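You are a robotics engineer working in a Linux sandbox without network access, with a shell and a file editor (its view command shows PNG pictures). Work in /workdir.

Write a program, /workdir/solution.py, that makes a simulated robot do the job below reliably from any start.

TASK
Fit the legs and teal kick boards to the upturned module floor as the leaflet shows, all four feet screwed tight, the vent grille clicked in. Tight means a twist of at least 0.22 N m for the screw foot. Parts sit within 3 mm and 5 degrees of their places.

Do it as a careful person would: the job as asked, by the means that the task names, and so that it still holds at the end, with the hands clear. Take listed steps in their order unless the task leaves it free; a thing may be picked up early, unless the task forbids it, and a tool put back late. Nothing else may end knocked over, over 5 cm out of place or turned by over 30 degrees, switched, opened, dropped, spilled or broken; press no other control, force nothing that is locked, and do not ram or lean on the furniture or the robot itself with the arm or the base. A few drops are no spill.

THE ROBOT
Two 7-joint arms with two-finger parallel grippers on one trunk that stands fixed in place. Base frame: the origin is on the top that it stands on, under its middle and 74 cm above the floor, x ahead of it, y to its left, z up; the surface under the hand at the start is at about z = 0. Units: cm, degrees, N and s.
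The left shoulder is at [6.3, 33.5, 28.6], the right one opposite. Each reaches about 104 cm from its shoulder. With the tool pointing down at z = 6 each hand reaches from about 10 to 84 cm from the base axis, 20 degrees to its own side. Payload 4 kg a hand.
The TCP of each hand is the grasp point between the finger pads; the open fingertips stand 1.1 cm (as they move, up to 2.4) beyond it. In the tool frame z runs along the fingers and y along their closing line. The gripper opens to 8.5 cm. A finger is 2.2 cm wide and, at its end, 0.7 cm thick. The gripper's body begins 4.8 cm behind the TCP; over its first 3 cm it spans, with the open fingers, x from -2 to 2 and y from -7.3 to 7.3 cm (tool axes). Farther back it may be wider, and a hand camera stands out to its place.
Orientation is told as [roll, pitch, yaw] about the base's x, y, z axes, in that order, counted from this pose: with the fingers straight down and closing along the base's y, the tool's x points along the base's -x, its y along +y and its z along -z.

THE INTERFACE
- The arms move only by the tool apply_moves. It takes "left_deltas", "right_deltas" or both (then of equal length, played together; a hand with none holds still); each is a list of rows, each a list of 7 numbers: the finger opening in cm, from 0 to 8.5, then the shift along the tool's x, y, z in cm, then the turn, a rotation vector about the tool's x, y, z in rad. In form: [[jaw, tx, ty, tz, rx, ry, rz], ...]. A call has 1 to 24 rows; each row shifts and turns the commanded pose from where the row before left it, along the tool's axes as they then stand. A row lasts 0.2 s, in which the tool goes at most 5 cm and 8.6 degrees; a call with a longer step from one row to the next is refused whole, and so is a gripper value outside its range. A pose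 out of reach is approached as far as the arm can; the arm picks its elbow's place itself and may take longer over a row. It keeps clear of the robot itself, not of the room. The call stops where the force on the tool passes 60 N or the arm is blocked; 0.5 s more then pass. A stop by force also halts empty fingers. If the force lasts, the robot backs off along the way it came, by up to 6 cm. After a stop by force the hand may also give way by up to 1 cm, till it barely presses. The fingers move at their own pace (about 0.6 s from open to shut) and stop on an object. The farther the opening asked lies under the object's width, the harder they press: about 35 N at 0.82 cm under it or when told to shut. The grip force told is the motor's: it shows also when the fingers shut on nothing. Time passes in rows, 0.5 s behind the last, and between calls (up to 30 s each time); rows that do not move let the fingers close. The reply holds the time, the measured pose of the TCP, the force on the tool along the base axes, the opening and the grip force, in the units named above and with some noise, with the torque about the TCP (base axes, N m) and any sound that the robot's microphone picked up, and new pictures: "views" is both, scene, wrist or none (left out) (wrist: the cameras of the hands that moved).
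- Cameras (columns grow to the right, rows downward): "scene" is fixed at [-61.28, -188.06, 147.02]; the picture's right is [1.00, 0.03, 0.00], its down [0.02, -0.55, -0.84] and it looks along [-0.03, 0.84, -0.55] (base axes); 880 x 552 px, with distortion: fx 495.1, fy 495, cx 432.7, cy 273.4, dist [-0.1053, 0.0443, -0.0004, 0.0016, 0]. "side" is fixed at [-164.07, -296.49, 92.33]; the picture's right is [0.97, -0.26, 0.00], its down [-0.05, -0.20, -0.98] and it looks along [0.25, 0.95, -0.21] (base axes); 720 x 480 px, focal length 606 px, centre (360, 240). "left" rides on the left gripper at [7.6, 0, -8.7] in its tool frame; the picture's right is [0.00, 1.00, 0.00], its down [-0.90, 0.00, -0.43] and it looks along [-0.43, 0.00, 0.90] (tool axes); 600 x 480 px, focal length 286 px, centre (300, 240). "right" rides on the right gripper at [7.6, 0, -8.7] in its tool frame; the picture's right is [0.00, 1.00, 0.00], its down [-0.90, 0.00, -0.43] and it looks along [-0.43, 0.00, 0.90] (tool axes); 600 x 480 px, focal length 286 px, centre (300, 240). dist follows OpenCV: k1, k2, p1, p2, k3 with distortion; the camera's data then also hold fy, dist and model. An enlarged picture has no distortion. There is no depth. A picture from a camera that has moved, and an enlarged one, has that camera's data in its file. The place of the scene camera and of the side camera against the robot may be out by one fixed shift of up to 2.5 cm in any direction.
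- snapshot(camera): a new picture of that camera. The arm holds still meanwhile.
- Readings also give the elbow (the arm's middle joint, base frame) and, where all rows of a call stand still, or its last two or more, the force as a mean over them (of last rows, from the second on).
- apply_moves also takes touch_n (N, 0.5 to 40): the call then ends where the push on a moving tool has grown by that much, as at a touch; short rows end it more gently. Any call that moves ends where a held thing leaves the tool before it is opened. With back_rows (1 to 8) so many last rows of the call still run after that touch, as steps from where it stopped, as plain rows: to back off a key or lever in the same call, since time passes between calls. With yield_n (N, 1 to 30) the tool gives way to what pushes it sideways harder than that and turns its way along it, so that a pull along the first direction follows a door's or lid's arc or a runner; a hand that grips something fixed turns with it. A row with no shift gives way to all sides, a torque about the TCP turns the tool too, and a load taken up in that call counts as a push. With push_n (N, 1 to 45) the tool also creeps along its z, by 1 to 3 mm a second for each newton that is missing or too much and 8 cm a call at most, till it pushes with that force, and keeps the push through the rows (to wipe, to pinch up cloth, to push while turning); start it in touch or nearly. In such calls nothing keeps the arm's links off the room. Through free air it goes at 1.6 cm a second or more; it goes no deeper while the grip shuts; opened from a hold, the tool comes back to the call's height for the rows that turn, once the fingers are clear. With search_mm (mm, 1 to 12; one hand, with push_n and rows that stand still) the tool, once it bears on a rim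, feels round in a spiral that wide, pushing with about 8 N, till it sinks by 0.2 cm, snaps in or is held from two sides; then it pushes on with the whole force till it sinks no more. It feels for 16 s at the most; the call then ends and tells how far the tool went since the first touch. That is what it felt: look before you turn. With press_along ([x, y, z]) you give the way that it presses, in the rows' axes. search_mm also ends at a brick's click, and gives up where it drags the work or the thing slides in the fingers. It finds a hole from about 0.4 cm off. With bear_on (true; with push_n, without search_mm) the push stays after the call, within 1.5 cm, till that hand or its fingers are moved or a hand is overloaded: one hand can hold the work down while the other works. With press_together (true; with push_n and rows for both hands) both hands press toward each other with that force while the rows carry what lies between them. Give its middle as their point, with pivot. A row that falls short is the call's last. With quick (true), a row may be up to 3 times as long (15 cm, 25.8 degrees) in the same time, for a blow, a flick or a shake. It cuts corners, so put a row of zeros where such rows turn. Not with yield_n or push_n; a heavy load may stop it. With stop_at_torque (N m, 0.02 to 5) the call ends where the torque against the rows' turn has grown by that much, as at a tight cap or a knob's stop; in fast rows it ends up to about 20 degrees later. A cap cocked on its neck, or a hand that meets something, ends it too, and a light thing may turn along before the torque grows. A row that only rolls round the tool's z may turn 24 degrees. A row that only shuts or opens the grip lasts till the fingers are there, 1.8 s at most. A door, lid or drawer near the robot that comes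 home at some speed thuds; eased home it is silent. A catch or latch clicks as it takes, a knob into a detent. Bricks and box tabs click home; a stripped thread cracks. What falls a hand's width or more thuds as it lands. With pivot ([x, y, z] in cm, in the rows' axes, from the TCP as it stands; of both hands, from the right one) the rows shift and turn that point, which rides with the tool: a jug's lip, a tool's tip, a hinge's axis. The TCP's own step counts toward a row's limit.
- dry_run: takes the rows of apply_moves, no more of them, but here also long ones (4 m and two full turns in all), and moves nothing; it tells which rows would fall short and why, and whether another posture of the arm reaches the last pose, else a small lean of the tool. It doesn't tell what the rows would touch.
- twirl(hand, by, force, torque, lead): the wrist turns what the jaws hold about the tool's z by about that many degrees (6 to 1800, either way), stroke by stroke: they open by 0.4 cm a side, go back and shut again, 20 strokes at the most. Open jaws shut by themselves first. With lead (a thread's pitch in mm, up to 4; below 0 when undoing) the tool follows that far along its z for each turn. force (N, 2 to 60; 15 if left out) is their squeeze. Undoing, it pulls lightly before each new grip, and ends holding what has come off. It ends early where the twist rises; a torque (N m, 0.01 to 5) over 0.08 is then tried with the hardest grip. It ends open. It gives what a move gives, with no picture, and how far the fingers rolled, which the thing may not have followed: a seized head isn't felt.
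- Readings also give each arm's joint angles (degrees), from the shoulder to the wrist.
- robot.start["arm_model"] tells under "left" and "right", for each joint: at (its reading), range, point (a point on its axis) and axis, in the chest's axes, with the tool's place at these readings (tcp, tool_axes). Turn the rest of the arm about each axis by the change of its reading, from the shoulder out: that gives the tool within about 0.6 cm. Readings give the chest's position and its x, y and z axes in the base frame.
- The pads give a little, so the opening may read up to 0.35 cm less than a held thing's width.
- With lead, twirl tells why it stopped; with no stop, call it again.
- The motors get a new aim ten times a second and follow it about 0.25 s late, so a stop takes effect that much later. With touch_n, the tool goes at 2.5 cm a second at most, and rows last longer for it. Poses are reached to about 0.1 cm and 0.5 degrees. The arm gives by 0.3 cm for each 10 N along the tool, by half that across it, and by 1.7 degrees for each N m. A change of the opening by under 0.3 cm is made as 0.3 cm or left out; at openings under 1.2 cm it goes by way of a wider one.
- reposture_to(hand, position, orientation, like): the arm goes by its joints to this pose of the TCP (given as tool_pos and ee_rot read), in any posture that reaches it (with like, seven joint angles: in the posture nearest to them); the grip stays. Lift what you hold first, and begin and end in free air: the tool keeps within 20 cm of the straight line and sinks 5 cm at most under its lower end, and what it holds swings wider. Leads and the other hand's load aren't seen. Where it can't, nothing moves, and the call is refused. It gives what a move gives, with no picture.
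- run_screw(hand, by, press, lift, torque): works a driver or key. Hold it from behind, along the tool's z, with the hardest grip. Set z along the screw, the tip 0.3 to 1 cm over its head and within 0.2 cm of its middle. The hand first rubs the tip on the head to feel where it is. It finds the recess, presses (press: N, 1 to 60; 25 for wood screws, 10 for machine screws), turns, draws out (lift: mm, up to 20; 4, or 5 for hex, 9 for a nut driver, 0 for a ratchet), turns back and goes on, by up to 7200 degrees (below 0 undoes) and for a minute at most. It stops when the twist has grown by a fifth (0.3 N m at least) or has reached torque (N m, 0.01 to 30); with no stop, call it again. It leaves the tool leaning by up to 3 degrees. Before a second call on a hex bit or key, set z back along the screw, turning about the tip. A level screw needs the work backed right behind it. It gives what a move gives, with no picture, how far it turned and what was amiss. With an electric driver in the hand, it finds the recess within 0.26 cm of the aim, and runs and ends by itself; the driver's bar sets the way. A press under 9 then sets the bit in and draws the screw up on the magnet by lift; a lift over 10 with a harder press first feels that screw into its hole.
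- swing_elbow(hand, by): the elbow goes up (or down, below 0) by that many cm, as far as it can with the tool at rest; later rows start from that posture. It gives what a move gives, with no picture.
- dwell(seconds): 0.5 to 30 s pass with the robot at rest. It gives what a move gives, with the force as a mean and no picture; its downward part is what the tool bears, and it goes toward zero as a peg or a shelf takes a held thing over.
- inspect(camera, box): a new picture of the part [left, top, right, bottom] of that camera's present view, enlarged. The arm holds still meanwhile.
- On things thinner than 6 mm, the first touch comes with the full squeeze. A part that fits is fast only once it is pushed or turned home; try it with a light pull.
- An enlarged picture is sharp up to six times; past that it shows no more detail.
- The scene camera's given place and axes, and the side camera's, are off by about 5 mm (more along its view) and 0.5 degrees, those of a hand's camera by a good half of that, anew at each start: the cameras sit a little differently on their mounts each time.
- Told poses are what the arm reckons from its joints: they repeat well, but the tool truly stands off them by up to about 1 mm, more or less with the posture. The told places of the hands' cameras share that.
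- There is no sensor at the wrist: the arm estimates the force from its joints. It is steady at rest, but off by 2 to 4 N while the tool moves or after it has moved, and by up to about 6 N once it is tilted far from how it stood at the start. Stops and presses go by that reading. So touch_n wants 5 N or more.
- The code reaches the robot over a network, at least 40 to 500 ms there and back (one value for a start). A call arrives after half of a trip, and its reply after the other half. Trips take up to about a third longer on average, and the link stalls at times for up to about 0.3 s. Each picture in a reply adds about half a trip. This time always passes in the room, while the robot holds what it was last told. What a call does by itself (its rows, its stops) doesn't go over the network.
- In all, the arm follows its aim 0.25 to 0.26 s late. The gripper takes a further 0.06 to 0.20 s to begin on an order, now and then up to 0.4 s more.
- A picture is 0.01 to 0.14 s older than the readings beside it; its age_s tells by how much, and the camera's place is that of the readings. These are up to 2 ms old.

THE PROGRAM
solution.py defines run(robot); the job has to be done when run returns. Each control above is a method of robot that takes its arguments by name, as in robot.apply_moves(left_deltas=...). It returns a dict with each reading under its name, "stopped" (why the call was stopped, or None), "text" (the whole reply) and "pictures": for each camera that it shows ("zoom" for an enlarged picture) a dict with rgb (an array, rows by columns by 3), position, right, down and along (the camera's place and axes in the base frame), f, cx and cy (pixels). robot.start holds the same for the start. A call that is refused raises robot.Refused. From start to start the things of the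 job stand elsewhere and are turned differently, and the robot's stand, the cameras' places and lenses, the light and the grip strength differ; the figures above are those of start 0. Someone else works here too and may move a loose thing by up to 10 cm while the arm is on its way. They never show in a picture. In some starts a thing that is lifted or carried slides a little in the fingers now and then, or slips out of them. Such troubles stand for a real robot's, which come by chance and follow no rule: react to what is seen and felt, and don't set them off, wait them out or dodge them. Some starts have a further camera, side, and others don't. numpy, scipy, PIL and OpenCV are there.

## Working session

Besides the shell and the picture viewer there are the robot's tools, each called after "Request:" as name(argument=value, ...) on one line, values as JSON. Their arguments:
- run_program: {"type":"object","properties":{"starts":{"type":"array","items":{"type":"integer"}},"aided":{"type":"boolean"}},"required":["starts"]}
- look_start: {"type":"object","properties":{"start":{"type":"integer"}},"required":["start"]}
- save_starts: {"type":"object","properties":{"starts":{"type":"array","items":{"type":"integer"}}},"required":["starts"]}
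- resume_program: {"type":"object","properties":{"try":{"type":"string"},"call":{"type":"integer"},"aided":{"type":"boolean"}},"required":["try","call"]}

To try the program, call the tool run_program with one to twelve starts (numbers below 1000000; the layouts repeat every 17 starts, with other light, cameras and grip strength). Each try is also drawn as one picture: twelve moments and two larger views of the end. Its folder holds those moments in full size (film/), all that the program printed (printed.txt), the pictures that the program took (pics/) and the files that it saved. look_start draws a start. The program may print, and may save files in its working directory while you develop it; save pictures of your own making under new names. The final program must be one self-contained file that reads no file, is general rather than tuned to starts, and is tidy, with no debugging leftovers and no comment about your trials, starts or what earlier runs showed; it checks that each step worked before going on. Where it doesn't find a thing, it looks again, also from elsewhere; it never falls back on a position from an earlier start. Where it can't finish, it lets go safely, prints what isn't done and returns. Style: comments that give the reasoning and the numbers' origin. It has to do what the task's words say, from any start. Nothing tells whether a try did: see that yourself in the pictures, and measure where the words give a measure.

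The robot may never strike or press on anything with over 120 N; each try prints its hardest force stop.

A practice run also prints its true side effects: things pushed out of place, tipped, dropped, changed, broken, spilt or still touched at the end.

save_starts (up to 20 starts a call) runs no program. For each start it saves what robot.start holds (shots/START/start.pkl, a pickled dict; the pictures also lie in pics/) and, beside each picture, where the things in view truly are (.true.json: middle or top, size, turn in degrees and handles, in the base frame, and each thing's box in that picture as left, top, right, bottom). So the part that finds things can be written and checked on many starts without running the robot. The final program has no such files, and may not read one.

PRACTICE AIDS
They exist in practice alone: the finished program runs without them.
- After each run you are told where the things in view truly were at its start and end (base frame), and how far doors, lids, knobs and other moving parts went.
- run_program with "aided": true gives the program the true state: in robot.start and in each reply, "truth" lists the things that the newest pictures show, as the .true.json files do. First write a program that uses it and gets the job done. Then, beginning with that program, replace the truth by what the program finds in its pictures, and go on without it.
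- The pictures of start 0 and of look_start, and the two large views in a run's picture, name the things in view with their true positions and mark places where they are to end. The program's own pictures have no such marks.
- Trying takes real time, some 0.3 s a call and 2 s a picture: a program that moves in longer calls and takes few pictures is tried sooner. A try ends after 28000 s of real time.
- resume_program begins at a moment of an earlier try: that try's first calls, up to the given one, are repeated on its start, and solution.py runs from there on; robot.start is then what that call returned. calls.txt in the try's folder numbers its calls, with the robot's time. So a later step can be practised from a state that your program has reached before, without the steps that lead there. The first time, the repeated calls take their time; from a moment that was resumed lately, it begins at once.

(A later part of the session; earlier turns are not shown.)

```bash
cd /workdir && cat src/f_cell.py
```

```text
# ------------------------------------------------------------------------ moving about

TABLE = box((-15, 80), 150, (-4, 0))
POLE = tube(0, 0, (0, 100), 3.0) + tube(0, 0, (0, 4), 6.0)
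# The jig, in the floor's frame: corner blocks, and the two rails of the board rack.
JIG = (join(box((8 * x, 12 * x), (12 * y, 16 * y), (0, 1.5)) for x, y in grid((-1, 1), (-1, 1)))
       + join(box((x - 0.9, x + 0.9), (17, 42), (0, 1.25)) for x in (-0.5, 4.5)))
# A shelf rack stands beyond the bench's left end.
SHELF = box((-7, 60), (64, 120), (0, 120))
STAND_OFF = 6.0  # from where the hand comes straight in to a grip


def tool_at(x, y, z, yaw, lean=0.0):
    """A tool pose that points down. The camera looks toward the heading yaw; a lean swings
    the fingers that way too, which lifts the camera's side."""
    return pose((x, y, z), yaw * Z) @ DOWN @ spin(Y, -lean)


def drawn_back(T):
    """The tool at T and on its straight way there."""
    return T @ pose(np.outer([0, 0.5, 1], -STAND_OFF * Z))


@lru_cache(None)
def probe(opening):
    """Points on the hand, dense on the fingers and sparser on the body."""
    solids = gripper(round(opening, 1))
    return np.vstack([solids[:12].skin(1.2), solids[12:].skin(3.0)])


def clearances(points, obstacles):
    """How near the points come to each solid, up to 4 cm."""
    points = points.reshape(-1, 3)
    room = obstacles.distance(points[::12]).min(axis=1)
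    near = room < 8
    room[near] = obstacles[near].distance(points).min(axis=1)
    return np.minimum(room, 4)


class Cell:
    """The two arms and what is known to stand about them."""

    def __init__(self, robot):
        readings = dict(robot.start)
        self.left, self.right = self.arms = [Arm(robot, name, readings) for name in ('left', 'right')]
        self.floor = self.leaflet = None
        self.loose, self.fitted = [], []

    def other(self, arm):
        return self.right if arm is self.left else self.left

    def parts(self):
        return [part for part in (*self.loose, *self.fitted, self.left.load, self.right.load) if part]

    def screens(self, *leave_out):
        """The solids of all known things but these."""
        return [part.solids for part in (self.floor, self.leaflet, *self.parts()) if part and part not in leave_out]

    def missing(self):
        known = [part.kind for part in self.parts()]
        return [kind for kind, count in KIT.items() if known.count(kind) < count]

    def obstacles(self, arm, leave_out=None, alone=False):
        """All that the arm must not touch; the bench and the floor's panel come first. Where a
        size is known only roughly, or the robot would refuse to come nearer, the solid is grown."""
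        solids = TABLE
        if self.floor:
            solids += self.floor.solids + (JIG + SHELF).moved(self.floor.T)
        solids += POLE.grown(1.5) + join(a.limbs()[:1] for a in self.arms).grown(1.0)
        # Until the leaflet is found, the whole back of the bench is taken to be as high as it.
        solids += self.leaflet.solids.grown(1.0) if self.leaflet else box((48, 80), 150, (0, 27))
        if not alone:
            solids += self.other(arm).body().grown(1.5)
        return join([solids] + [part.solids for part in self.parts() if part not in (leave_out, arm.load)])

    def room(self, arm, poses, obstacles, opening, carried=()):
        """The clearance that hand, forearm and carried points keep from each solid over these poses."""
        points = np.vstack([probe(round(opening, 1)), np.reshape(carried, (-1, 3))])
        forearm = apply(arm.frames(arm.joints(poses))[0], np.outer(np.linspace(0, arm.fore, 7), Z))
        return np.minimum(clearances(apply(poses, points), obstacles),
                          obstacles.distance(forearm.reshape(-1, 3)).min(axis=1) - 5)

    def route(self, arm, goal):
        """A free path to the goal, or None. Both ends are lifted over the work; if that is
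        not enough, postures in between are drawn at random."""
        if np.isinf(arm.strain(goal)):
            return None
        obstacles = self.obstacles(arm)
        carried = apply(arm.grip.hold, arm.load.kind.skin) if arm.load else ()
        opening = max(arm.width, arm.jaw)
        wanted = np.minimum(2.0, self.room(arm, np.array([arm.T, goal]), obstacles, opening, carried) - 0.25)
        start, end = arm.posture(), arm.joints(goal)

        def lifted(T, q, height):
            T = pose((height - T[2, 3]) * Z) @ T if height > T[2, 3] else None
            return [arm.joints(T)] if T is not None and np.abs(arm.joints(T) - q).max() < 70 else []

        def free(a, b):
            path = arm.sweep(a, b, 0.5)
            return all((self.room(arm, path[i:i + 6], obstacles, opening, carried) > wanted).all()
                       for i in range(0, len(path), 6))

        chance = np.random.default_rng(0)
        for attempt in range(90):
            height = (17, 24, 33)[attempt % 3]
            between = (start + end) / 2 + chance.normal(size=6) * (10 + attempt / 4)
            stops = [start, *lifted(arm.T, start, height), *[between][:attempt >= 3], *lifted(goal, end, height), end]
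            if np.isfinite(arm.strain(arm.frames(np.array(stops[1:]))[1])).all() and all(map(free, stops, stops[1:])):
                return np.concatenate(list(map(arm.sweep, stops, stops[1:])))

    def travel(self, arm, goal):
        path = self.route(arm, goal)
        if path is None:
            raise Setback(f'no free way for the {arm.name} hand')
        stopped = arm.follow(path)
        if stopped or (np.array(gap(arm.T, goal)) > (0.6, 2.5)).any():
            raise Setback(f'the {arm.name} hand did not get there ({stopped or "out of reach"})')
        if norm(arm.limbs().T[1, :3, 3] - arm.limbs(arm.T).T[1, :3, 3]) > 5:
            arm.call('swing_elbow', hand=arm.name, by=20)

    def parking(self, arm):
        """A pose aside, 48 cm from the floor's middle on the arm's own side."""
        goal = tool_at(28, self.floor.T[1, 3] + 48 * np.sign(arm.shoulder[1]), 32, 0)
        return goal @ spin(Z, np.clip(arm.posture()[5], -90, 90) - arm.joints(goal)[5])

    def park(self, arm):
        if gap(arm.T, self.parking(arm))[0] > 3:
            self.travel(arm, self.parking(arm))

    # Choosing among poses and grips. Costs add up; an infinite one means that it can't be done.

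    def workspace(self, arm, leave_out=None):
        """The obstacles once the other arm is parked."""
        other = self.other(arm)
        return self.obstacles(arm, leave_out, alone=True) + other.body(self.parking(other)).grown(2.5)

    def easiest(self, arm, places, grip, obstacles, rise):
        """Of these poses of a part, the one at which this grip is easiest to take or let go,
        with its cost. The open hand needs room along its axis, the shut one upward."""
        tools = places @ grip.T
        strain = np.maximum(arm.strain(tools), np.maximum(arm.strain(tools @ pose(-STAND_OFF * Z)),
                                                          arm.strain(pose(rise * Z) @ tools)))
        strain += (arm.joints(tools)[:, 5] / 400) ** 2
        strain[tools[:, 2, 2] > -0.45] = np.inf  # any flatter, and the wrist meets the bench
        least, best = np.inf, None
        for i in np.argsort(strain):
            if strain[i] >= least - 0.1:
                break
            room = np.minimum(self.room(arm, drawn_back(tools[i]), obstacles, grip.opening),
                              self.room(arm, pose(np.outer([0, 0.5, 1], rise * Z)) @ tools[i], obstacles, grip.width))
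            # The bench and the panel are known to a millimetre, so nearness to them costs nothing.
            cost = strain[i] + 2 * (np.maximum(0, 1.2 - room[2:]) ** 2).sum()
            if room.min() > 0.12 and cost < least:
                least, best = cost, places[i]
        return least, best

    def vacant(self, kind):
        """The places that still want a part of this kind."""
        places = [self.floor.T @ place for place in PLACES[kind][0]]
        return [T for T in places if not any(part.kind is kind and gap(part.T, T)[0] < 2 for part in self.fitted)]

    def seating(self, arm, part, grip):
        """The cost of fitting a part with this grip, and its pose there. A foot must be held
        square, since it is turned in the same grip."""
        kind = part.kind
        if kind is FOOT and grip.T[2, 2] > -np.cos(np.radians(9)):
            return np.inf, None
        places = np.concatenate([T @ kind.symmetry for T in self.vacant(kind)])
        return self.easiest(arm, places, grip, self.workspace(arm, part), PLACES[kind][1] + 3)

    def passing(self, giver, part, give):
        """The cost of passing a part to the other hand so that this can fit it; the part's
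        pose as the hands meet, and the taker's grip."""
        taker, best = self.other(giver), (np.inf, None, None)
        obstacles = self.obstacles(giver, part, alone=True)
        for take in sorted(GRIPS[part.kind], key=lambda grip: grip.cost):
            if take.cost >= best[0] or take.T[2, 2] > -0.7:
                continue
            room = min(clearances(apply(drawn_back(a.T), probe(a.opening)), gripper(b.width).moved(b.T)).min()
                       for a, b in ((take, give), (give, take)))
            cost = take.cost + 2 * max(0, 1.2 - room) ** 2
            if room < 0.3 or cost >= best[0]:
                continue
            cost += self.seating(taker, part, take)[0]
            hands = (giver, give), (taker, take)
            strain = sum(np.maximum(arm.strain(MEETINGS @ grip.T), arm.strain(MEETINGS @ grip.T @ pose(-STAND_OFF * Z)))
                         + (arm.joints(MEETINGS @ grip.T)[:, 3:] / 250) ** 2 @ np.ones(3) for arm, grip in hands)
            for i in np.argsort(strain)[:25]:
                if cost + strain[i] >= best[0]:
                    break
                T = MEETINGS[i]
                if all(self.room(arm, drawn_back(T @ grip.T), obstacles + other.limbs(T @ others.T), grip.opening).min() > 3
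                       for (arm, grip), (other, others) in (hands, hands[::-1])):
                    best = cost + strain[i], T, take
        return best

    def staging(self, arm, part, grip):
        """The cost of setting a part down in the open, upright if the grip allows it, and its pose there."""
        kind, obstacles = part.kind, self.workspace(arm, part)
        spots = grid(steps(10, 4) + 33, steps(48, 4) + self.floor.T[1, 3], [2])
        room = obstacles[1:].distance(spots).min(axis=0) - np.abs(kind.skin[:, 0]).max()
        spots = spots[np.argsort(0.03 * np.abs(spots[:, 1] - arm.shoulder[1]) - np.minimum(room, 6))[:3]] * [1, 1, 0]
        for rest in kind.rests:
            places = np.concatenate([level_poses([x], [y], np.arange(0, 360, 30)) for x, y, _ in spots]) @ rest
            if kind.round and abs(rest[2, 2]) < 0.99:
                places = np.concatenate([places @ turn for turn in kind.symmetry])
            cost, place = self.easiest(arm, places, grip, obstacles, 8)
            if place is not None:
                return cost, place
        return np.inf, None

    def choose(self, kind):
        """The part to take next, the arm, its grip and the part's pose for it. Best is a grip
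        that fits the part at once, next one from which the other hand can take it, and last
        one that brings it into the open."""
        picks = []
        for part, arm in product((part for part in self.loose if part.kind is kind), self.arms):
            obstacles = self.workspace(arm, part)
            for grip in GRIPS[kind]:
                cost, T = self.easiest(arm, part.T @ kind.symmetry[:None if kind.round else 1], grip, obstacles, 8)
                picks.append((cost + grip.cost + 0.02 * abs(part.middle[1] - arm.shoulder[1]), part, arm, grip, T))
        picks.sort(key=lambda pick: pick[0])
        for onward in (self.seating, self.passing, self.staging):
            least, best = np.inf, None
            for cost, part, arm, grip, T in picks:
                if cost < least:
                    cost += onward(arm, part, grip)[0]
                    if cost < least:
                        least, best = cost, (part, arm, grip, T)
            if best:
                return best
        raise Setback(f'no hand can get at the {kind.name}')


# Where a part may be passed from hand to hand: before the robot's chest, turned any way.
MEETINGS = np.array([pose(spot) @ spin(Z, yaw) @ spin(Y, pitch) @ spin(Z, roll)
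                     for spot in grid((32, 40), (-10, 10), (24, 32))
                     for yaw, pitch, roll in grid(range(0, 360, 30), range(0, 181, 30), range(0, 360, 30))
                     if 0 < pitch < 180 or roll == 0])
```

```bash
cd /workdir && cat src/g_lookout.py
```

```text
# ----------------------------------------------------------------------- looking about

class Lookout(Cell):
    """Keeps what is known of the cell up to date."""

    def look(self, arm):
        picture = arm.play([UPRIGHT], views='wrist')['pictures'][arm.name]
        return View(arm, picture, join(a.body() for a in self.arms) + POLE)

    def update(self, views):
        """Forgets the loose parts that are not where they were, and adds those not known yet."""
        for part in list(self.loose):
            screens = self.screens(part)
            backed = [backing(part, view, screens) for view in views if share_seen(part, view, screens) > 0.7]
            if backed and max(backed) < 0.3:
                self.loose.remove(part)
        tried = []
        for view in views:
            for teal, pixel in blobs(view, join(self.screens())):
                kinds = [kind for kind in self.missing() if (kind.colour == TEAL) == teal]
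                spot = view.cast(pixel[None], 3 if teal else 2)[0] * [1, 1, 0]
                x, y, _ = apply(inv(self.floor.T), spot[None])[0]
                if kinds and -38 < x < 42 and abs(y) < 63 and all(norm(spot - other) > 1 for other in tried):
                    tried.append(spot)
                    part = identify(kinds, spot, self.floor, views, self.screens())
                    if part:
                        self.loose.append(part)

    def views_from(self, arm, poses):
        views = []
        for T in poses:
            if self.route(arm, T) is not None:
                self.travel(arm, T)
                views.append(self.look(arm))
        return views

    def survey(self):
        """Finds the floor, calibrates both cameras on it, and finds the leaflet and the parts."""
        for arm in self.arms:
            arm.rise(32 - arm.T[2, 3])
        for y in (0, 20, -20, 10, -10):
            views = (self.views_from(self.right, [tool_at(30, y - 40, 32, 90)])
                     + self.views_from(self.left, [tool_at(30, y + 18, 32, 270)]))
            self.floor = find_floor(views) if views else None
            if self.floor:
                break
        else:
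            raise Setback('the module floor was not found')
        # Small parts lie to the floor's right, boards to its left. Close views from three sides
        # tell a camera's error from the floor's. Stops are y from the floor, height and heading.
        tours = {self.right: ((-47, 30, 90), (-20, 30, 90), (0, 22, 90), (0, 19, 180), (0, 22, 270), (-33, 30, 270)),
                 self.left: ((42, 30, 270), (14, 30, 270), (0, 22, 270), (0, 19, 180), (0, 22, 90), (23, 30, 90))}
        for arm, tour in tours.items():
            self.park(self.other(arm))
            views += self.views_from(arm, [tool_at(32, self.floor.T[1, 3] + y, z, yaw) for y, z, yaw in tour])
        fit([self.floor], [view for view in views if view.eye[2] < 33], (1, 1, 0, 0, 0, 3))
        if fit([self.floor], views, (1, 1, 0, 0, 0, 1), calibrate=True) < 0.6:
            raise Setback('the module floor does not match its model')
        self.leaflet = find_leaflet(self.floor, views)
        self.update(views)

    def view_of(self, spot, headings, distance, leans=(0, 15, 30)):
        """A picture of the spot from whichever hand gets most easily to this distance, or None."""
        poses = np.array([tool_at(*spot, *turn) @ pose(-distance * Z) for turn in product(headings, leans)])
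        extra = np.tile(np.arange(len(leans)), len(headings)) * 0.2
        options = []
        for arm in self.arms:
            way = np.abs(arm.joints(poses) - arm.posture()).max(axis=1) / 200
            options += zip(arm.strain(poses) + extra + way + 0.02 * abs(spot[1] - arm.shoulder[1]), [arm] * len(poses), poses)
        for cost, arm, T in sorted(options, key=lambda option: option[0]):
            if cost < np.inf and self.room(arm, T[None], self.workspace(arm), max(arm.width, arm.jaw)).min() > 2:
                self.park(self.other(arm))
                return next(iter(self.views_from(arm, [T])), None)

    def search(self, kind, last_seen):
        """Looks for a part of this kind, first about where one was last seen, then all over the bench."""
        spots = grid((16, 32, 48), self.floor.T[1, 3] + steps(50, 20), [0])
        spots = [last_seen * [1, 1, 0]] * 2 + sorted(spots, key=lambda spot: norm(spot - last_seen))
        views = []
        for i, spot in enumerate(spots):
            view = self.view_of(spot, 90 + 180 * i + np.array([0, -45, 45]), 26)
            if view:
                views = [view] + views[:2]
                self.leaflet = self.leaflet or find_leaflet(self.floor, views)
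                self.update(views)
            if any(part.kind is kind for part in self.loose):
                return
        raise Setback(f'no {kind.name} was found')

    def turn_right_way_up(self, grille):
        """Settles which long side of a lying grille is its flush top. That side mirrors the
        bench and takes its warm colour; the channel along the bottom stays grey."""
        greyness = {}
        for side in (1, -1):
            outward = side * grille.T[:3, 2]
            heading = np.degrees(np.arctan2(-outward[1], -outward[0]))
            view = self.view_of(grille.middle + 2 * outward, heading + np.array([0, -25, 25]), 12, (15, 0, 30))
            if view is None:
                continue
            self.confirm(grille, view)
            up, z = np.sign(grille.T[2, 1]), 1.95 + 1.95 * side
            face, bench = (np.median(lookup(view.warm, view.pixels(apply(grille.T, grid(steps(4, 0.3), *strip)))))
                           for strip in ((up * np.linspace(-0.45, 0.3, 4), [z]), ([-0.9 * up], z + side * np.linspace(0.3, 0.7, 3))))
            greyness[side] = bench - face
        # A channel reads 0.3 to 0.5, a top mostly under 0.15: a side not seen counts as in between.
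        if greyness.get(1, 0.28) > greyness.get(-1, 0.28):
            grille.T = grille.T @ GRILLE_FLIP

    def confirm(self, part, view):
        """Refines a loose part's pose from close by, or finds that it has been moved."""
        if likeness(part, [view], self.screens(part)) < 0.62:
            self.loose.remove(part)
            self.update([view])
            raise Setback(f'the {part.kind.name} is not where it was', part.middle)

    def check_hold(self, arm, views):
        """Measures how the part really sits in the hand. Between the flat pads it can slide
        and pivot, but hardly leave their plane."""
        part, screens = arm.load, self.screens(arm.load)
        slid = Part(part.kind, part.T)
        match = fit([part], views, (0.2, 0.1, 0.15, 0.7, 2, 0.7), arm.T, screens)
        # Dark edges are faint, so a larger slide is believed only if it fits clearly better.
        better = fit([slid], views, (1.0, 0.1, 1.0, 0.7, 16, 0.7), arm.T, screens)
        if better > match + 0.1:
            part.T, match = slid.T, better
        arm.grip = Grip(inv(part.T) @ arm.T, arm.grip.width)
        return match

    def check_floor(self, view):
        """Fits the floor anew, with all that is on it, so that it and the held part are seen
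        with the same camera error."""
        body = [self.floor] + self.fitted
        return fit(body, [view], (0.3, 0.3, 0, 0, 0, 1), screens=self.screens(*body))

    def in_place(self, part, views):
        """Whether a fitted part is seen within the task's 3 mm and 5 degrees of its place, and the part
        as it is seen, if at all. Studs and notch leave it little room but to stand too high."""
        seen = Part(part.kind, part.T)
        if fit([seen], views, (0.12, 0.12, 0.9, 4, 4, 0.5), screens=self.screens(part)) < 0.45:
            return False, None
        return norm(seen.middle - part.middle) < 0.3 and gap(seen.T, part.T)[1] < 5, seen
```

```bash
cd /workdir && cat src/h_job.py; cat dev/hook.py dev/build.py dev/ov.py dev/lg.sh dev/load.py
```

```text
# ----------------------------------------------------------------------------- the job

TOUCH = 8.0  # N; the force reading is off by up to 4 N while the arm moves
CREEP = 0.25  # cm a row where the part may meet something: the stop's delay then adds under 10 N
PITCH = 1.25  # mm, measured on a foot as it goes down
TIGHT = 0.65  # N m; the 0.22 asked for, with room for the twist reading's error of 0.3
SQUARE = min(GRIPS[FOOT], key=lambda grip: grip.cost)


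class Job(Lookout):

    def __init__(self, robot):
        super().__init__(robot)
        self.examined = None  # the grille, once it is known which way up it lies

    def pick(self, kind, last_seen):
        """Takes up a part of this kind and returns the arm that has it."""
        if not any(part.kind is kind for part in self.loose):
            self.search(kind, last_seen)
        for part in list(self.loose):
            if part.kind is kind is GRILLE and abs(part.T[2, 2]) < 0.5 and part is not self.examined:
                self.turn_right_way_up(part)
                self.examined = part
        part, arm, grip, part.T = self.choose(kind)
        self.park(self.other(arm))
        arm.set_jaw(grip.opening)
        self.travel(arm, part.T @ grip.T @ pose(-STAND_OFF * Z))
        view = self.look(arm)
        self.confirm(part, view)
        self.update([view])
        if part not in self.loose or not self.take(arm, part, grip):
            raise Setback(f'the fingers missed the {kind.name}', part.middle)
        self.loose.remove(part)
        arm.rise(8)
        self.check_hold(arm, [self.look(arm)])
        return arm

    def take(self, arm, part, grip):
        """Moves in from the stand-off and shuts the fingers; backs off if that fails."""
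        goal = part.T @ grip.T
        arm.line(goal @ pose(-0.7 * STAND_OFF * Z))
        for force in (TOUCH + 2, TOUCH + 6):  # the lighter touch is now and then a false one
            if gap(arm.T, goal)[0] > 0.25:
                arm.line(goal, 0.5, touch_n=force)
        if gap(arm.T, goal)[0] < 0.3 and arm.close(part, grip):
            return True
        arm.back_off(STAND_OFF)
        return False

    def pass_over(self, giver, meeting, grip):
        """Passes the giver's part to the other hand."""
        taker, part = self.other(giver), giver.load
        self.park(taker)
        self.travel(giver, meeting @ giver.grip.T)
        taker.set_jaw(grip.opening)
        self.travel(taker, meeting @ grip.T @ pose(-STAND_OFF * Z))
        self.check_hold(giver, [self.look(giver), self.look(taker)])
        if not self.take(taker, part, grip):
            raise Setback(f'the {taker.name} hand missed the {part.kind.name}')
        giver.release()
        giver.back_off(STAND_OFF + 2)
        self.check_hold(taker, [self.look(taker), self.look(giver)])

    def set_down(self, arm, place):
        """Puts the held part on the bench."""
        part = arm.load
        self.travel(arm, pose(8 * Z) @ place @ arm.grip.T)
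        view = self.look(arm)
        self.check_hold(arm, [view])
        self.update([view])
        arm.line(pose(2 * Z) @ place @ arm.grip.T, 0.5, touch_n=TOUCH + 4)
        if not self.lower(arm, place[2, 3] - 0.05):
            arm.rise(8)
            raise Setback(f'something is in the way of the {part.kind.name}')
        arm.release()
        part.T = place
        self.loose.append(part)
        arm.back_off(STAND_OFF)

    def line_up(self, arm, local):
        """Brings the held part just over its place, which is given in the floor's frame. Part
        and floor are measured in the same picture, till one shows that nothing is left to correct."""
        above = pose((PLACES[arm.load.kind][1] + 0.7) * Z)
        for _ in range(4):
            arm.settle(above @ self.floor.T @ local @ arm.grip.T)
            view = self.look(arm)
            if self.check_hold(arm, [view]) < 0.3:
                raise Setback(f'the {arm.load.kind.name} is not seen in the hand')
            self.check_floor(view)
            if (np.array(gap(arm.load.T, above @ self.floor.T @ local)) < (0.15, 1.5)).all():
                break
        arm.settle(above @ self.floor.T @ local @ arm.grip.T)

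    def lower(self, arm, height):
        """Lowers the held part straight down to this height. Tells whether it got there."""
        for _ in range(2):  # a touch stop is now and then a false one
            arm.line(pose((height - arm.load.T[2, 3]) * Z) @ arm.T, CREEP, touch_n=TOUCH)
            if arm.load.T[2, 3] < height + 0.3:
                return True
        return False

    def insert(self, arm, place):
        """Lowers the held part into its place and lets go of it there."""
        part, kind = arm.load, arm.load.kind
        local, entry = inv(self.floor.T) @ place, PLACES[kind][1]
        self.travel(arm, pose((entry + 3) * Z) @ place @ arm.grip.T)
        self.check_hold(arm, [self.look(arm)])
        self.line_up(arm, local)
        # A foot sinks 0.4 cm on to its stud before the thread takes it.
        height = local[2, 3] + (entry - 0.4 if kind is FOOT else 0)
        arm.heard = ''
        if not self.lower(arm, height) and part.T[2, 3] > height + (0.8 if kind is GRILLE else 0):
            arm.play([UPRIGHT] * 2, push_n=TOUCH, search_mm=3, press_along=(arm.T[:3, :3].T @ -Z).tolist())
            self.lower(arm, height)
        clicked = kind is not GRILLE or part.T[2, 3] < height + 0.8 and self.click(arm)
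        self.check_hold(arm, [self.look(arm)])
        too_high = part.middle[2] - kind.middle[2] - height
        if too_high > 0.35 or not clicked:
            arm.rise(entry + 3 - too_high)
            if kind is GRILLE and 0.25 < too_high < 0.8:  # on its flush side it stands 0.45 cm too high
                arm.grip = Grip(inv(GRILLE_FLIP) @ arm.grip.T, arm.grip.width)
            raise Setback(f'the {kind.name} did not go in')
        if kind is FOOT:
            self.start_thread(arm)
        arm.release()
        part.T = self.floor.T @ local
        self.fitted.append(part)
        if kind is FOOT:
            self.tighten(arm, part)
        arm.back_off(STAND_OFF)
        self.verify(part, self.look(arm))

    def verify(self, part, view):
        """Checks a part that has just been fitted; if in doubt, from other sides too. One that
        is not in its place counts as loose again."""
        for heading in (90, 270, None):
            if view:
                self.check_floor(view)
                good, seen = self.in_place(part, [view])
                if good:
                    return
            view = heading and self.view_of(part.middle, heading + np.array([0, -45, 45]), 16)
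        self.fitted.remove(part)
        if seen:
            self.loose.append(seen)
        raise Setback(f'the {part.kind.name} is not in its place', part.middle)

    def click(self, arm):
        """Presses the grille home, no harder than it takes for its catch to be heard."""
        for force in (20, 30, 40):
            if not any(sound in arm.heard for sound in ('snap', 'click')):
                arm.line(pose(-1.6 * Z) @ arm.T, 0.12, touch_n=force)
        return any(sound in arm.heard for sound in ('snap', 'click'))

    def start_thread(self, arm):
        """Turns the foot in about its own axis, which need not be the tool's, under a light push."""
        step = inv(arm.T) @ arm.load.T @ spin(Z, -7) @ arm.grip.T
        rows = int(np.clip((150 - arm.posture()[5]) / 7, 1, 24))
        arm.play([step] * rows, push_n=6)

    def tighten(self, arm, foot):
        """Screws the foot down till the twist stops it, and then once more to see that it holds."""
        square = pose(0.55 * Z) @ foot.T @ FOOT.symmetry @ SQUARE.T
        arm.set_jaw(SQUARE.opening)
        arm.settle(square[gap(arm.T, square)[1].argmin()])
        for _ in range(6):
            reply = arm.call('twirl', hand=arm.name, by=1080, force=15, torque=TIGHT, lead=PITCH)
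            arm.jaw = arm.width
            if 'torque' in (reply['stopped'] or '') and abs(reply['fingers rolled']) < 20:
                return
        raise Setback('a foot did not come tight')

    def fit_part(self, kind):
        """Fits one part of this kind, whatever it takes on the way."""
        last_seen = self.floor.middle
        for _ in range(12):
            try:
                arm = next((arm for arm in self.arms if arm.load), None) or self.pick(kind, last_seen)
                _, place = self.seating(arm, arm.load, arm.grip)
                if place is not None:
                    self.park(self.other(arm))
                    return self.insert(arm, place)
                _, meeting, grip = self.passing(arm, arm.load, arm.grip)
                if meeting is not None:
                    self.pass_over(arm, meeting, grip)
                    continue
                _, place = self.staging(arm, arm.load, arm.grip)
                if place is None:
                    raise Setback(f'there is no place to put the {kind.name}')
                self.park(self.other(arm))
                self.set_down(arm, place)
            except Setback as setback:
                print(f'Trying again: {setback}.')
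                last_seen = last_seen if setback.spot is None else setback.spot
        raise Setback(f'the {kind.name} could not be fitted')


def run(robot):
    job = Job(robot)
    job.survey()
    for kind, count in KIT.items():
        for _ in range(count):
            job.fit_part(kind)
    for arm in job.arms:
        job.park(arm)


# ---- development hook (not part of the final program)
import pickle, time, traceback
np.set_printoptions(precision=2, suppress=True, linewidth=200)
_LOG = open('log.txt', 'a', buffering=1)
_S = dict(n=CALL0, job=None, t=0.0, truth={}, depth=0)
def log(*a): print('%d %.0fs' % (_S['n'], _S['t']), ' ' * _S['depth'], *a, file=_LOG)
_print = print
def print(*a, **k):
    if not k: log('PRINT', *a); _print('[%d]' % _S['n'], str(a[0]).replace('Trying again: ', '')[:90]) if _S.setdefault('np', []).append(1) or len(_S['np']) < 7 else None
    else: _print(*a, **k)
def _p6(T): return np.r_[T[:3, 3], turn_of(T)]
_call = Arm.call
def _logged_call(self, method, **a):
    _S['n'] += 1
    try:
        r = _call(self, method, **a)
        if 'heard' in r['text'] and 'heard' not in r: log('KEYS', list(r))
    finally:
        r = self.readings; _S['t'] = r['time']
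        for o in r.get('truth') or []: _S['truth'][o['name'], round(o['centre'][0]), round(o['centre'][1])] = o
        opt = {k: v for k, v in a.items() if not k.endswith('deltas') and k not in ('views', 'hand', 'press_along')}
        extra = [l for l in r.get('text', '').split('\n') if not l.startswith(('left', 'right', 'time', 'chest', 'truth', 'stopped', 'picture'))]
        rows = a.get(self.name + '_deltas', [])
        if r.get('stopped') or opt or extra or VERBOSE:
            log('.', self.name[0], method[:5], len(rows), opt, self.reading('tool_pos'), 'F', self.reading('force'), 'w', self.width, (r.get('stopped') or '')[:110], ' | '.join(extra)[:260])
    return r
Arm.call = _logged_call
def _wrap(cls, name, show=None):
    f = getattr(cls, name)
    def g(self, *a, **k):
        if show is None: log(name, *[getattr(x, 'name', None) or getattr(getattr(x, 'kind', None), 'name', '') for x in a])
        _S['depth'] += 1
        t = time.process_time()
        pre = show and show(self, a, None, None)
        try: r = f(self, *a, **k)
        finally: _S['depth'] -= 1
        if show: log(name, *show(self, a, r, pre), 'cpu %.1f' % (time.process_time() - t))
        return r
    setattr(cls, name, g)
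for _n in ('pick', 'pass_over', 'set_down', 'insert', 'line_up', 'tighten', 'turn_right_way_up', 'survey'): _wrap(Job, _n)
_wrap(Job, 'check_hold', lambda s, a, r, pre: a[0].grip.hold if pre is None else ('m %.2f' % r, 'd', a[0].grip.hold[:3, :3] @ (inv(pre) @ a[0].grip.hold)[:3, :3] @ a[0].load.kind.middle * 0 + apply(a[0].grip.hold, a[0].load.kind.middle[None])[0] - apply(pre, a[0].load.kind.middle[None])[0], turn_of(a[0].grip.hold @ inv(pre)), 'at', a[0].load.middle))
_wrap(Job, 'check_floor', lambda s, a, r, pre: s.floor.T if pre is None else ('m %.2f' % r, _p6(inv(pre) @ s.floor.T)[[0, 1, 5]]))
_wrap(Job, 'in_place', lambda s, a, r, pre: 1 if pre is None else (a[0].kind.name, r[0], r[1] and np.r_[r[1].middle - a[0].middle, gap(r[1].T, a[0].T)[1]]))
_wrap(Job, 'update', lambda s, a, r, pre: [list(s.loose)] if pre is None else ('+', [(p.kind.name, p.middle.round(1).tolist(), round(float(p.T[2, 2]), 1)) for p in s.loose if p not in pre[0]], '-', [(p.kind.name, p.middle.round(1).tolist()) for p in pre[0] if p not in s.loose]))
_wrap(Job, 'choose', lambda s, a, r, pre: 1 if pre is None else (r[0].middle, r[1].name, 'grip', r[2].T[:3, 3], r[2].T[:3, 2], 'q', r[1].joints(r[3] @ r[2].T).round()))
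_wrap(Job, 'travel', lambda s, a, r, pre: 1 if pre is None else (a[0].name[0], a[1][:3, 3], a[0].posture().round(), a[0].reading('joint angles').round()))
_like = likeness
def likeness(part, views, screens):
    T = part.T; s = _like(part, views, screens)
    if _S['job'] and part in _S['job'].loose: log('confirm %.2f' % s, part.middle - Part(part.kind, T).middle)
    return s
_KINDS = {k.name: k for k in (*KIT, FLOOR, LEAFLET)}
def _state(j):
    P = lambda p: p and (p.kind.name, p.T)
    return dict(floor=P(j.floor), leaflet=P(j.leaflet), loose=[P(p) for p in j.loose], fitted=[P(p) for p in j.fitted],
                arms=[(a.mount, a.warmth, a.jaw, P(a.load), a.grip and (a.grip.T, a.grip.width)) for a in j.arms],
                readings={k: v for k, v in j.left.readings.items() if k not in ('pictures', 'truth')})
def _restore(j, d):
    P = lambda p: p and Part(_KINDS[p[0]], p[1])
    j.floor, j.leaflet, j.loose, j.fitted = P(d['floor']), P(d['leaflet']), [P(p) for p in d['loose']], [P(p) for p in d['fitted']]
    for a, (m, w, jaw, load, grip) in zip(j.arms, d['arms']): a.mount, a.warmth, a.jaw, a.load, a.grip = m, w, jaw, P(load), grip and Grip(*grip)
_look = Job.look
def _saved_look(self, arm):
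    _S['job'] = self
    v = _look(self, arm)
    pic = arm.readings['pictures'][arm.name]
    pickle.dump(dict(state=_state(self), hand=arm.name, pic={**pic, 'rgb': cv2.imencode('.jpg', np.asarray(pic['rgb']), [1, 95])[1]}, truth=arm.readings.get('truth')), open('v%04d.pkl' % _S['n'], 'wb'))
    return v
Job.look = _saved_look
_fit_part = Job.fit_part
def _checkpointed(self, kind):
    pickle.dump(_state(self), open('s%04d.pkl' % _S['n'], 'wb')); log('=== fit_part', kind.name)
    if STOP_AT is not None and len(self.fitted) >= STOP_AT: raise SystemExit
    return _fit_part(self, kind)
Job.fit_part = _checkpointed
_run = run
def run(robot):
    try:
        if STATE:
            d = pickle.loads(STATE)
            robot.start = {**d['readings'], **robot.start, 'arm_model': d['readings']['arm_model'], 'chest position': d['readings']['chest position']}
            Job.survey = lambda self: _restore(self, d)
            skip = [len(d['fitted'])]
            def fit_part(self, kind):
                if skip[0]: skip[0] -= 1
                else: _checkpointed(self, kind)
            Job.fit_part = fit_part
        _run(robot)
        log('END')
    except SystemExit: pass
    except Exception:
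        log(traceback.format_exc()); _print('[%d]' % _S['n'], traceback.format_exc()[-120:])
import glob,sys,re
args=dict(a.split('=') for a in sys.argv[1:] if '=' in a)
s=''.join(open(f).read() for f in sorted(glob.glob('/workdir/src/*.py')))
if 'final' not in sys.argv:
    st=args.get('state')
    s+='\nCALL0=%d\nSTATE=%r\nSTOP_AT=%s\nVERBOSE=%s\n'%(int(re.findall(r's(\d+)\.pkl',st)[0]) if st else 0,open(st,'rb').read() if st else None,args.get('stop'),args.get('v',0))+open('/workdir/dev/hook.py').read()
open('/workdir/solution.py','w').write(s);compile(s,'solution.py','exec');print(len(s.split('\n')),'lines')
exec(open('/workdir/dev/load.py').read())
_KINDS = {k.name: k for k in (*KIT, FLOOR, LEAFLET)}
def lv(run,n):
    f=glob.glob('/workdir/runs/%s*/v%04d.pkl'%(run,n))[0];v=pickle.load(open(f,'rb'));d=v['state']
    j=Job(types.SimpleNamespace(start=d['readings']));P=lambda p: p and Part(_KINDS[p[0]], p[1])
    j.floor, j.leaflet, j.loose, j.fitted = P(d['floor']), P(d['leaflet']), [P(p) for p in d['loose']], [P(p) for p in d['fitted']]
    for a, (m, w, jaw, load, grip) in zip(j.arms, d['arms']): a.mount, a.warmth, a.jaw, a.load, a.grip = m, w, jaw, P(load), grip and Grip(*grip)
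    arm=getattr(j,v['hand']);pic={**v['pic'],'rgb':cv2.imdecode(v['pic']['rgb'],1)}
    w=View(arm,pic,join(a.body() for a in j.arms)+POLE);w.rgb=pic['rgb'];w.truth=v['truth']
    return j,arm,w
def overlay(j,v,parts=None,crop=None,sc=1,gamma=1,label='',mask=True):
    im=(255*(v.rgb/255.)**gamma).astype(np.uint8);x0,y0,x1,y1=crop or (0,0,600,480)
    im=cv2.resize(im[y0:y1,x0:x1],None,fx=sc,fy=sc,interpolation=cv2.INTER_CUBIC)
    if mask:
        m=cv2.resize(v.free[y0:y1,x0:x1].astype(np.uint8),im.shape[1::-1],interpolation=cv2.INTER_NEAREST)
        cv2.drawContours(im,cv2.findContours(m,cv2.RETR_LIST,cv2.CHAIN_APPROX_NONE)[0],-1,(0,0,255),1)
    for p in (parts if parts is not None else [p for p in [j.floor]+j.parts() if p]):
        try: e=Edges(p,v,j.screens(p))
        except Exception: continue
        col=(255,0,0) if p in (j.left.load,j.right.load) else (255,255,0) if p in j.loose else (0,255,0)
        for x,y in (e.pixels-[x0,y0]+.5)*sc-.5: cv2.circle(im,(int(round(x)),int(round(y))),1 if sc>1 else 0,col,-1)
    cv2.putText(im,label,(3,13),0,.45,(255,255,0),1)
    return im
if __name__=='__main__' and sys.argv[0].endswith('ov.py'):
    kw=dict(a.split('=') for a in sys.argv[2:] if '=' in a);ims=[]
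    for n in [a for a in sys.argv[2:] if '=' not in a]:
        run=sys.argv[1]
        if ':' in n: run,n=run+n.split(':')[0],n.split(':')[1]
        j,arm,v=lv(run,int(n))
        ims.append(overlay(j,v,[] if kw.get('bare') else None,crop=eval(kw.get('crop','None')),sc=float(kw.get('sc',1)),gamma=float(kw.get('g',1)),label=run[-8:]+' '+n,mask=not kw.get('bare')))
    sheet(ims,int(kw.get('cols',2)))
#!/bin/bash
# lg.sh run from to [grep -v pattern]
awk -v a=$2 -v b=$3 '$1>=a && $1<=b' /workdir/runs/$1/log.txt | grep -v "update + \[\] - \[\]\|line_up\| insert\|  pick ${4:+\|$4}" | sed 's/ cpu [0-9.]*//; s/  */ /g; s/\[ /[/g; s/ \]/]/g; s/apply //; s/check_//' | cut -c1-${W:-200}
import pickle,types,glob,sys,time,os
exec(''.join(open(f).read() for f in sorted(glob.glob('/workdir/src/*.py'))))
np.set_printoptions(precision=2,suppress=True,linewidth=170)
RUNS=sorted(glob.glob('/workdir/runs/*/survey.pkl'))
def true_part(o):
    n=o['name'];c=np.array(o['centre'],float);R=spin(Z,o['yaw'])
    if n.endswith('leg'): return Part(LEG,pose(c-2.8*Z))
    if n.endswith('foot'): return Part(FOOT,pose(c-1.1*Z))
    if n.startswith('short'): return Part(SHORT,pose(c)@R@pose((0,-2.5,-2.9)))
    if n.startswith('long'): return Part(LONG,pose(c)@R@pose((0,-2.3,-2.9)))
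    if n.endswith('grille'): return Part(GRILLE,pose(c)@R@spin(X,o['tilt'])@pose((0,0,-1.95)))
    if n.endswith('floor'): return Part(FLOOR,pose(c*[1,1,0])@R@spin(Z,90))
    if n.endswith('leaflet'): return Part(LEAFLET,pose(c*[1,1,0])@R@spin(Z,90))
def load(f):
    d=pickle.load(open(f,'rb'));c=Cell(types.SimpleNamespace(start=d['start']));V=[]
    for v in d['views']:
        c.left.readings.update(v['readings']);a=getattr(c,v['hand'])
        w=View(a,v['pic'],join(b.body() for b in c.arms)+POLE);w.tag=v['tag'];V.append(w)
    return c,V,[true_part(o) for o in d['truth']]
def sheet(ims,cols,sc=1,out='pics/m.png'):
    ims=[cv2.resize(np.clip(i,0,255).astype(np.uint8)[...,::-1],None,fx=sc,fy=sc,interpolation=cv2.INTER_AREA if sc<1 else cv2.INTER_CUBIC) for i in ims]
    while len(ims)%cols: ims.append(ims[0]*0)
    cv2.imwrite(out,np.vstack([np.hstack(ims[i:i+cols]) for i in range(0,len(ims),cols)]))
```

```bash
cd /workdir && ls runs/021_start7 | head -40; for r in 7:30:40 8:283:292 10:100:108 13:278:287 2:80:90; do IFS=: read s a b <<< "$r"; echo "--- $s"; dev/lg.sh 021_start$s $a $b | uniq | head -14; done
```

```text
calls.txt
film
film.png
log.txt
pics
printed.txt
s0035.pkl
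solution.py
v0005.pkl
v0007.pkl
v0011.pkl
v0013.pkl
v0015.pkl
v0017.pkl
v0020.pkl
v0022.pkl
v0025.pkl
v0027.pkl
v0029.pkl
v0031.pkl
v0033.pkl
v0035.pkl
--- 7
30 59s travel l [32. 14.96 19.] [-35. 10. 119. 0. 51. -35.] [3. 14. -38. 118. 11. 52. -47.]
32 63s travel l [32. 14.96 22.] [-35. 7. 116. -0. 56. 56.] [-16. 16. -61. 115. 16. 58. 38.]
34 66s travel l [32. 37.96 30.] [11. -5. 113. 0. 72. 101.] [-61. -6. -44. 112. -4. 73. 108.]
35 66s update + [('leg', [17.4, -32.1, 2.8], 1.0), ('foot', [36.5, -27.5, 1.0], 1.0), ('foot', [12.5, -24.0, 1.0], 1.0), ('leg', [38.1, -14.9, 2.8], 1.0), ('grille', [46.6, -6.6, 0.9], 0.0), ('foot', 
35 66s === fit_part leg
35 66s choose [53.02 -18.59 2.8] right grip [0. 0. 4.99] [0. 0. -1.] q [17. 43. 96. -0. 41. -13.]
36 98s travel l [28. 63.02 32.] [54. 9. 94. -0. 77. 90.] [-77. 11. -28. 94. 5. 77. 84.]
37 99s PRINT Trying again: no free way for the right hand.
37 99s choose [53.02 -18.59 2.8] right grip [0. 0. 4.99] [0. 0. -1.] q [17. 43. 96. -0. 41. -13.]
38 110s PRINT Trying again: no free way for the right hand.
38 110s choose [53.02 -18.59 2.8] right grip [0. 0. 4.99] [0. 0. -1.] q [17. 43. 96. -0. 41. -13.]
39 121s PRINT Trying again: no free way for the right hand.
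39 121s choose [53.02 -18.59 2.8] right grip [0. 0. 4.99] [0. 0. -1.] q [17. 43. 96. -0. 41. -13.]
40 132s PRINT Trying again: no free way for the right hand.
--- 8
283 980s . r twirl 0 {'by': 1080, 'force': 15, 'torque': 0.65, 'lead': 1.25} [26.71 -0.56 10.71] F [-1. 0.2 0.5] w 6.36 fingers rolled: 780.0 | strokes: 5
284 1040s . r twirl 0 {'by': 1080, 'force': 15, 'torque': 0.65, 'lead': 1.25} [26.7 -0.59 10.55] F [-0.5 -1.4 0.] w 6.36 fingers rolled: 720.0 | strokes: 5
285 1108s . r twirl 0 {'by': 1080, 'force': 15, 'torque': 0.65, 'lead': 1.25} [26.73 -0.59 10.39] F [-2.7 -0.4 1.1] w 6.32 the twist at the wrist rose to the torque asked for fingers rolled: 618.0 | s
286 1120s . r twirl 0 {'by': 1080, 'force': 15, 'torque': 0.65, 'lead': 1.25} [26.7 -0.61 10.37] F [-0.8 -1.3 0.8] w 6.0 the twist at the wrist rose to the torque asked for fingers rolled: 1.0 | strok
288 1122s floor m 0.62 [0.03 -0.01 -0.21]
288 1122s in_place foot True [0.04 -0.05 0.02 1.56]
288 1122s === fit_part foot
288 1122s choose [53.1 -37.95 1.05] right grip [0. 0. 2.92] [0. 0. -1.] q [-6. 43. 101. 0. 36. 54.]
289 1125s PRINT Trying again: no free way for the right hand.
289 1125s choose [53.1 -37.95 1.05] right grip [0. 0. 2.92] [0. 0. -1.] q [-6. 43. 101. 0. 36. 54.]
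290 1130s PRINT Trying again: no free way for the right hand.
290 1130s choose [53.1 -37.95 1.05] right grip [0. 0. 2.92] [0. 0. -1.] q [-6. 43. 101. 0. 36. 54.]
291 1135s PRINT Trying again: no free way for the right hand.
291 1135s choose [53.1 -37.95 1.05] right grip [0. 0. 2.92] [0. 0. -1.] q [-6. 43. 101. 0. 36. 54.]
--- 10
100 192s . r 6 {'touch_n': 8.0} [26.99 -14.21 6.99] F [1. -2.7 2.3] w 2.48 
101 193s hold m 0.80 d [0.01 0.01 -0.] [0.25 -0.06 -0.07] at [26.73 -14.48 4.67]
104 196s floor m 0.84 [0.01 0.02 0.06]
104 196s in_place leg True [0.01 0.02 0.05 0.31]
104 196s === fit_part leg
104 196s choose [2.74 -20.54 2.8] right grip [-0.82 0. 5.22] [0.5 0. -0.87] q [122. 35. 138. -11. 38. -3.]
105 199s PRINT Trying again: no free way for the right hand.
105 199s choose [2.74 -20.54 2.8] right grip [-0.82 0. 5.22] [0.5 0. -0.87] q [122. 35. 138. -11. 38. -3.]
106 204s PRINT Trying again: no free way for the right hand.
106 204s choose [2.74 -20.54 2.8] right grip [-0.82 0. 5.22] [0.5 0. -0.87] q [122. 35. 138. -11. 38. -3.]
107 209s PRINT Trying again: no free way for the right hand.
107 209s choose [2.74 -20.54 2.8] right grip [-0.82 0. 5.22] [0.5 0. -0.87] q [122. 35. 138. -11. 38. -3.]
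108 214s PRINT Trying again: no free way for the right hand.
108 214s choose [2.74 -20.54 2.8] right grip [-0.82 0. 5.22] [0.5 0. -0.87] q [122. 35. 138. -11. 38. -3.]
--- 13
278 810s . l twirl 0 {'by': 1080, 'force': 15, 'torque': 0.65, 'lead': 1.25} [38.28 34.52 10.61] F [-1.4 -1.1 1.6] w 5.99 fingers rolled: 720.0 | strokes: 5
279 883s . l twirl 0 {'by': 1080, 'force': 15, 'torque': 0.65, 'lead': 1.25} [38.41 34.5 10.25] F [-1.3 -0.5 0.8] w 5.99 the twist at the wrist rose to the torque asked for fingers rolled: 578.0 | str
280 895s . l twirl 0 {'by': 1080, 'force': 15, 'torque': 0.65, 'lead': 1.25} [38.43 34.45 10.2] F [-0.3 -0.9 -0.2] w 5.99 the twist at the wrist rose to the torque asked for fingers rolled: 1.0 | stro
282 897s floor m 0.65 [-0.04 -0.03 -0.07]
282 897s in_place foot True [0.05 0.07 0.07 2.23]
282 897s === fit_part foot
282 897s choose [13.88 18.47 1.05] right grip [0. 0. 2.92] [0. 0. -1.] q [81. 47. 90. 0. 42. 21.]
283 905s travel l [28. 72.93 32.] [61. 20. 79. 0. 81. 18.] [-54. 20. 11. 79. -4. 81. 21.]
284 907s PRINT Trying again: no free way for the right hand.
284 907s choose [13.88 18.47 1.05] right grip [0. 0. 2.92] [0. 0. -1.] q [81. 47. 90. 0. 42. 21.]
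285 915s PRINT Trying again: no free way for the right hand.
285 915s choose [13.88 18.47 1.05] right grip [0. 0. 2.92] [0. 0. -1.] q [81. 47. 90. 0. 42. 21.]
286 924s PRINT Trying again: no free way for the right hand.
286 924s choose [13.88 18.47 1.05] right grip [0. 0. 2.92] [0. 0. -1.] q [81. 47. 90. 0. 42. 21.]
--- 2
80 169s hold m 0.76 d [0.02 0. -0.02] [-0.2 0.04 -0.] at [26.74 15.48 4.67]
83 173s floor m 0.86 [0. 0.01 0.05]
83 173s in_place leg True [0.02 0.01 0.03 0.16]
83 173s === fit_part leg
83 173s choose [26.76 2.36 2.8] left grip [0. 0. 4.99] [0. 0. -1.] q [-56. 33. 120. 0. 27. 4.]
84 179s travel r [28. -23.02 32.] [25. -9. 112. -0. 77. 6.] [19. -9. -4. 112. -1. 77. -5.]
86 186s PRINT Trying again: the left hand did not get there (out of reach).
86 186s choose [26.76 2.36 2.8] left grip [0. 0. 4.99] [0. 0. -1.] q [-56. 33. 120. 0. 27. 4.]
88 190s PRINT Trying again: the left hand did not get there (out of reach).
88 190s choose [26.76 2.36 2.8] left grip [0. 0. 4.99] [0. 0. -1.] q [-56. 33. 120. 0. 27. 4.]
90 194s PRINT Trying again: the left hand did not get there (out of reach).
90 194s choose [26.76 2.36 2.8] left grip [0. 0. 4.99] [0. 0. -1.] q [-56. 33. 120. 0. 27. 4.]
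```

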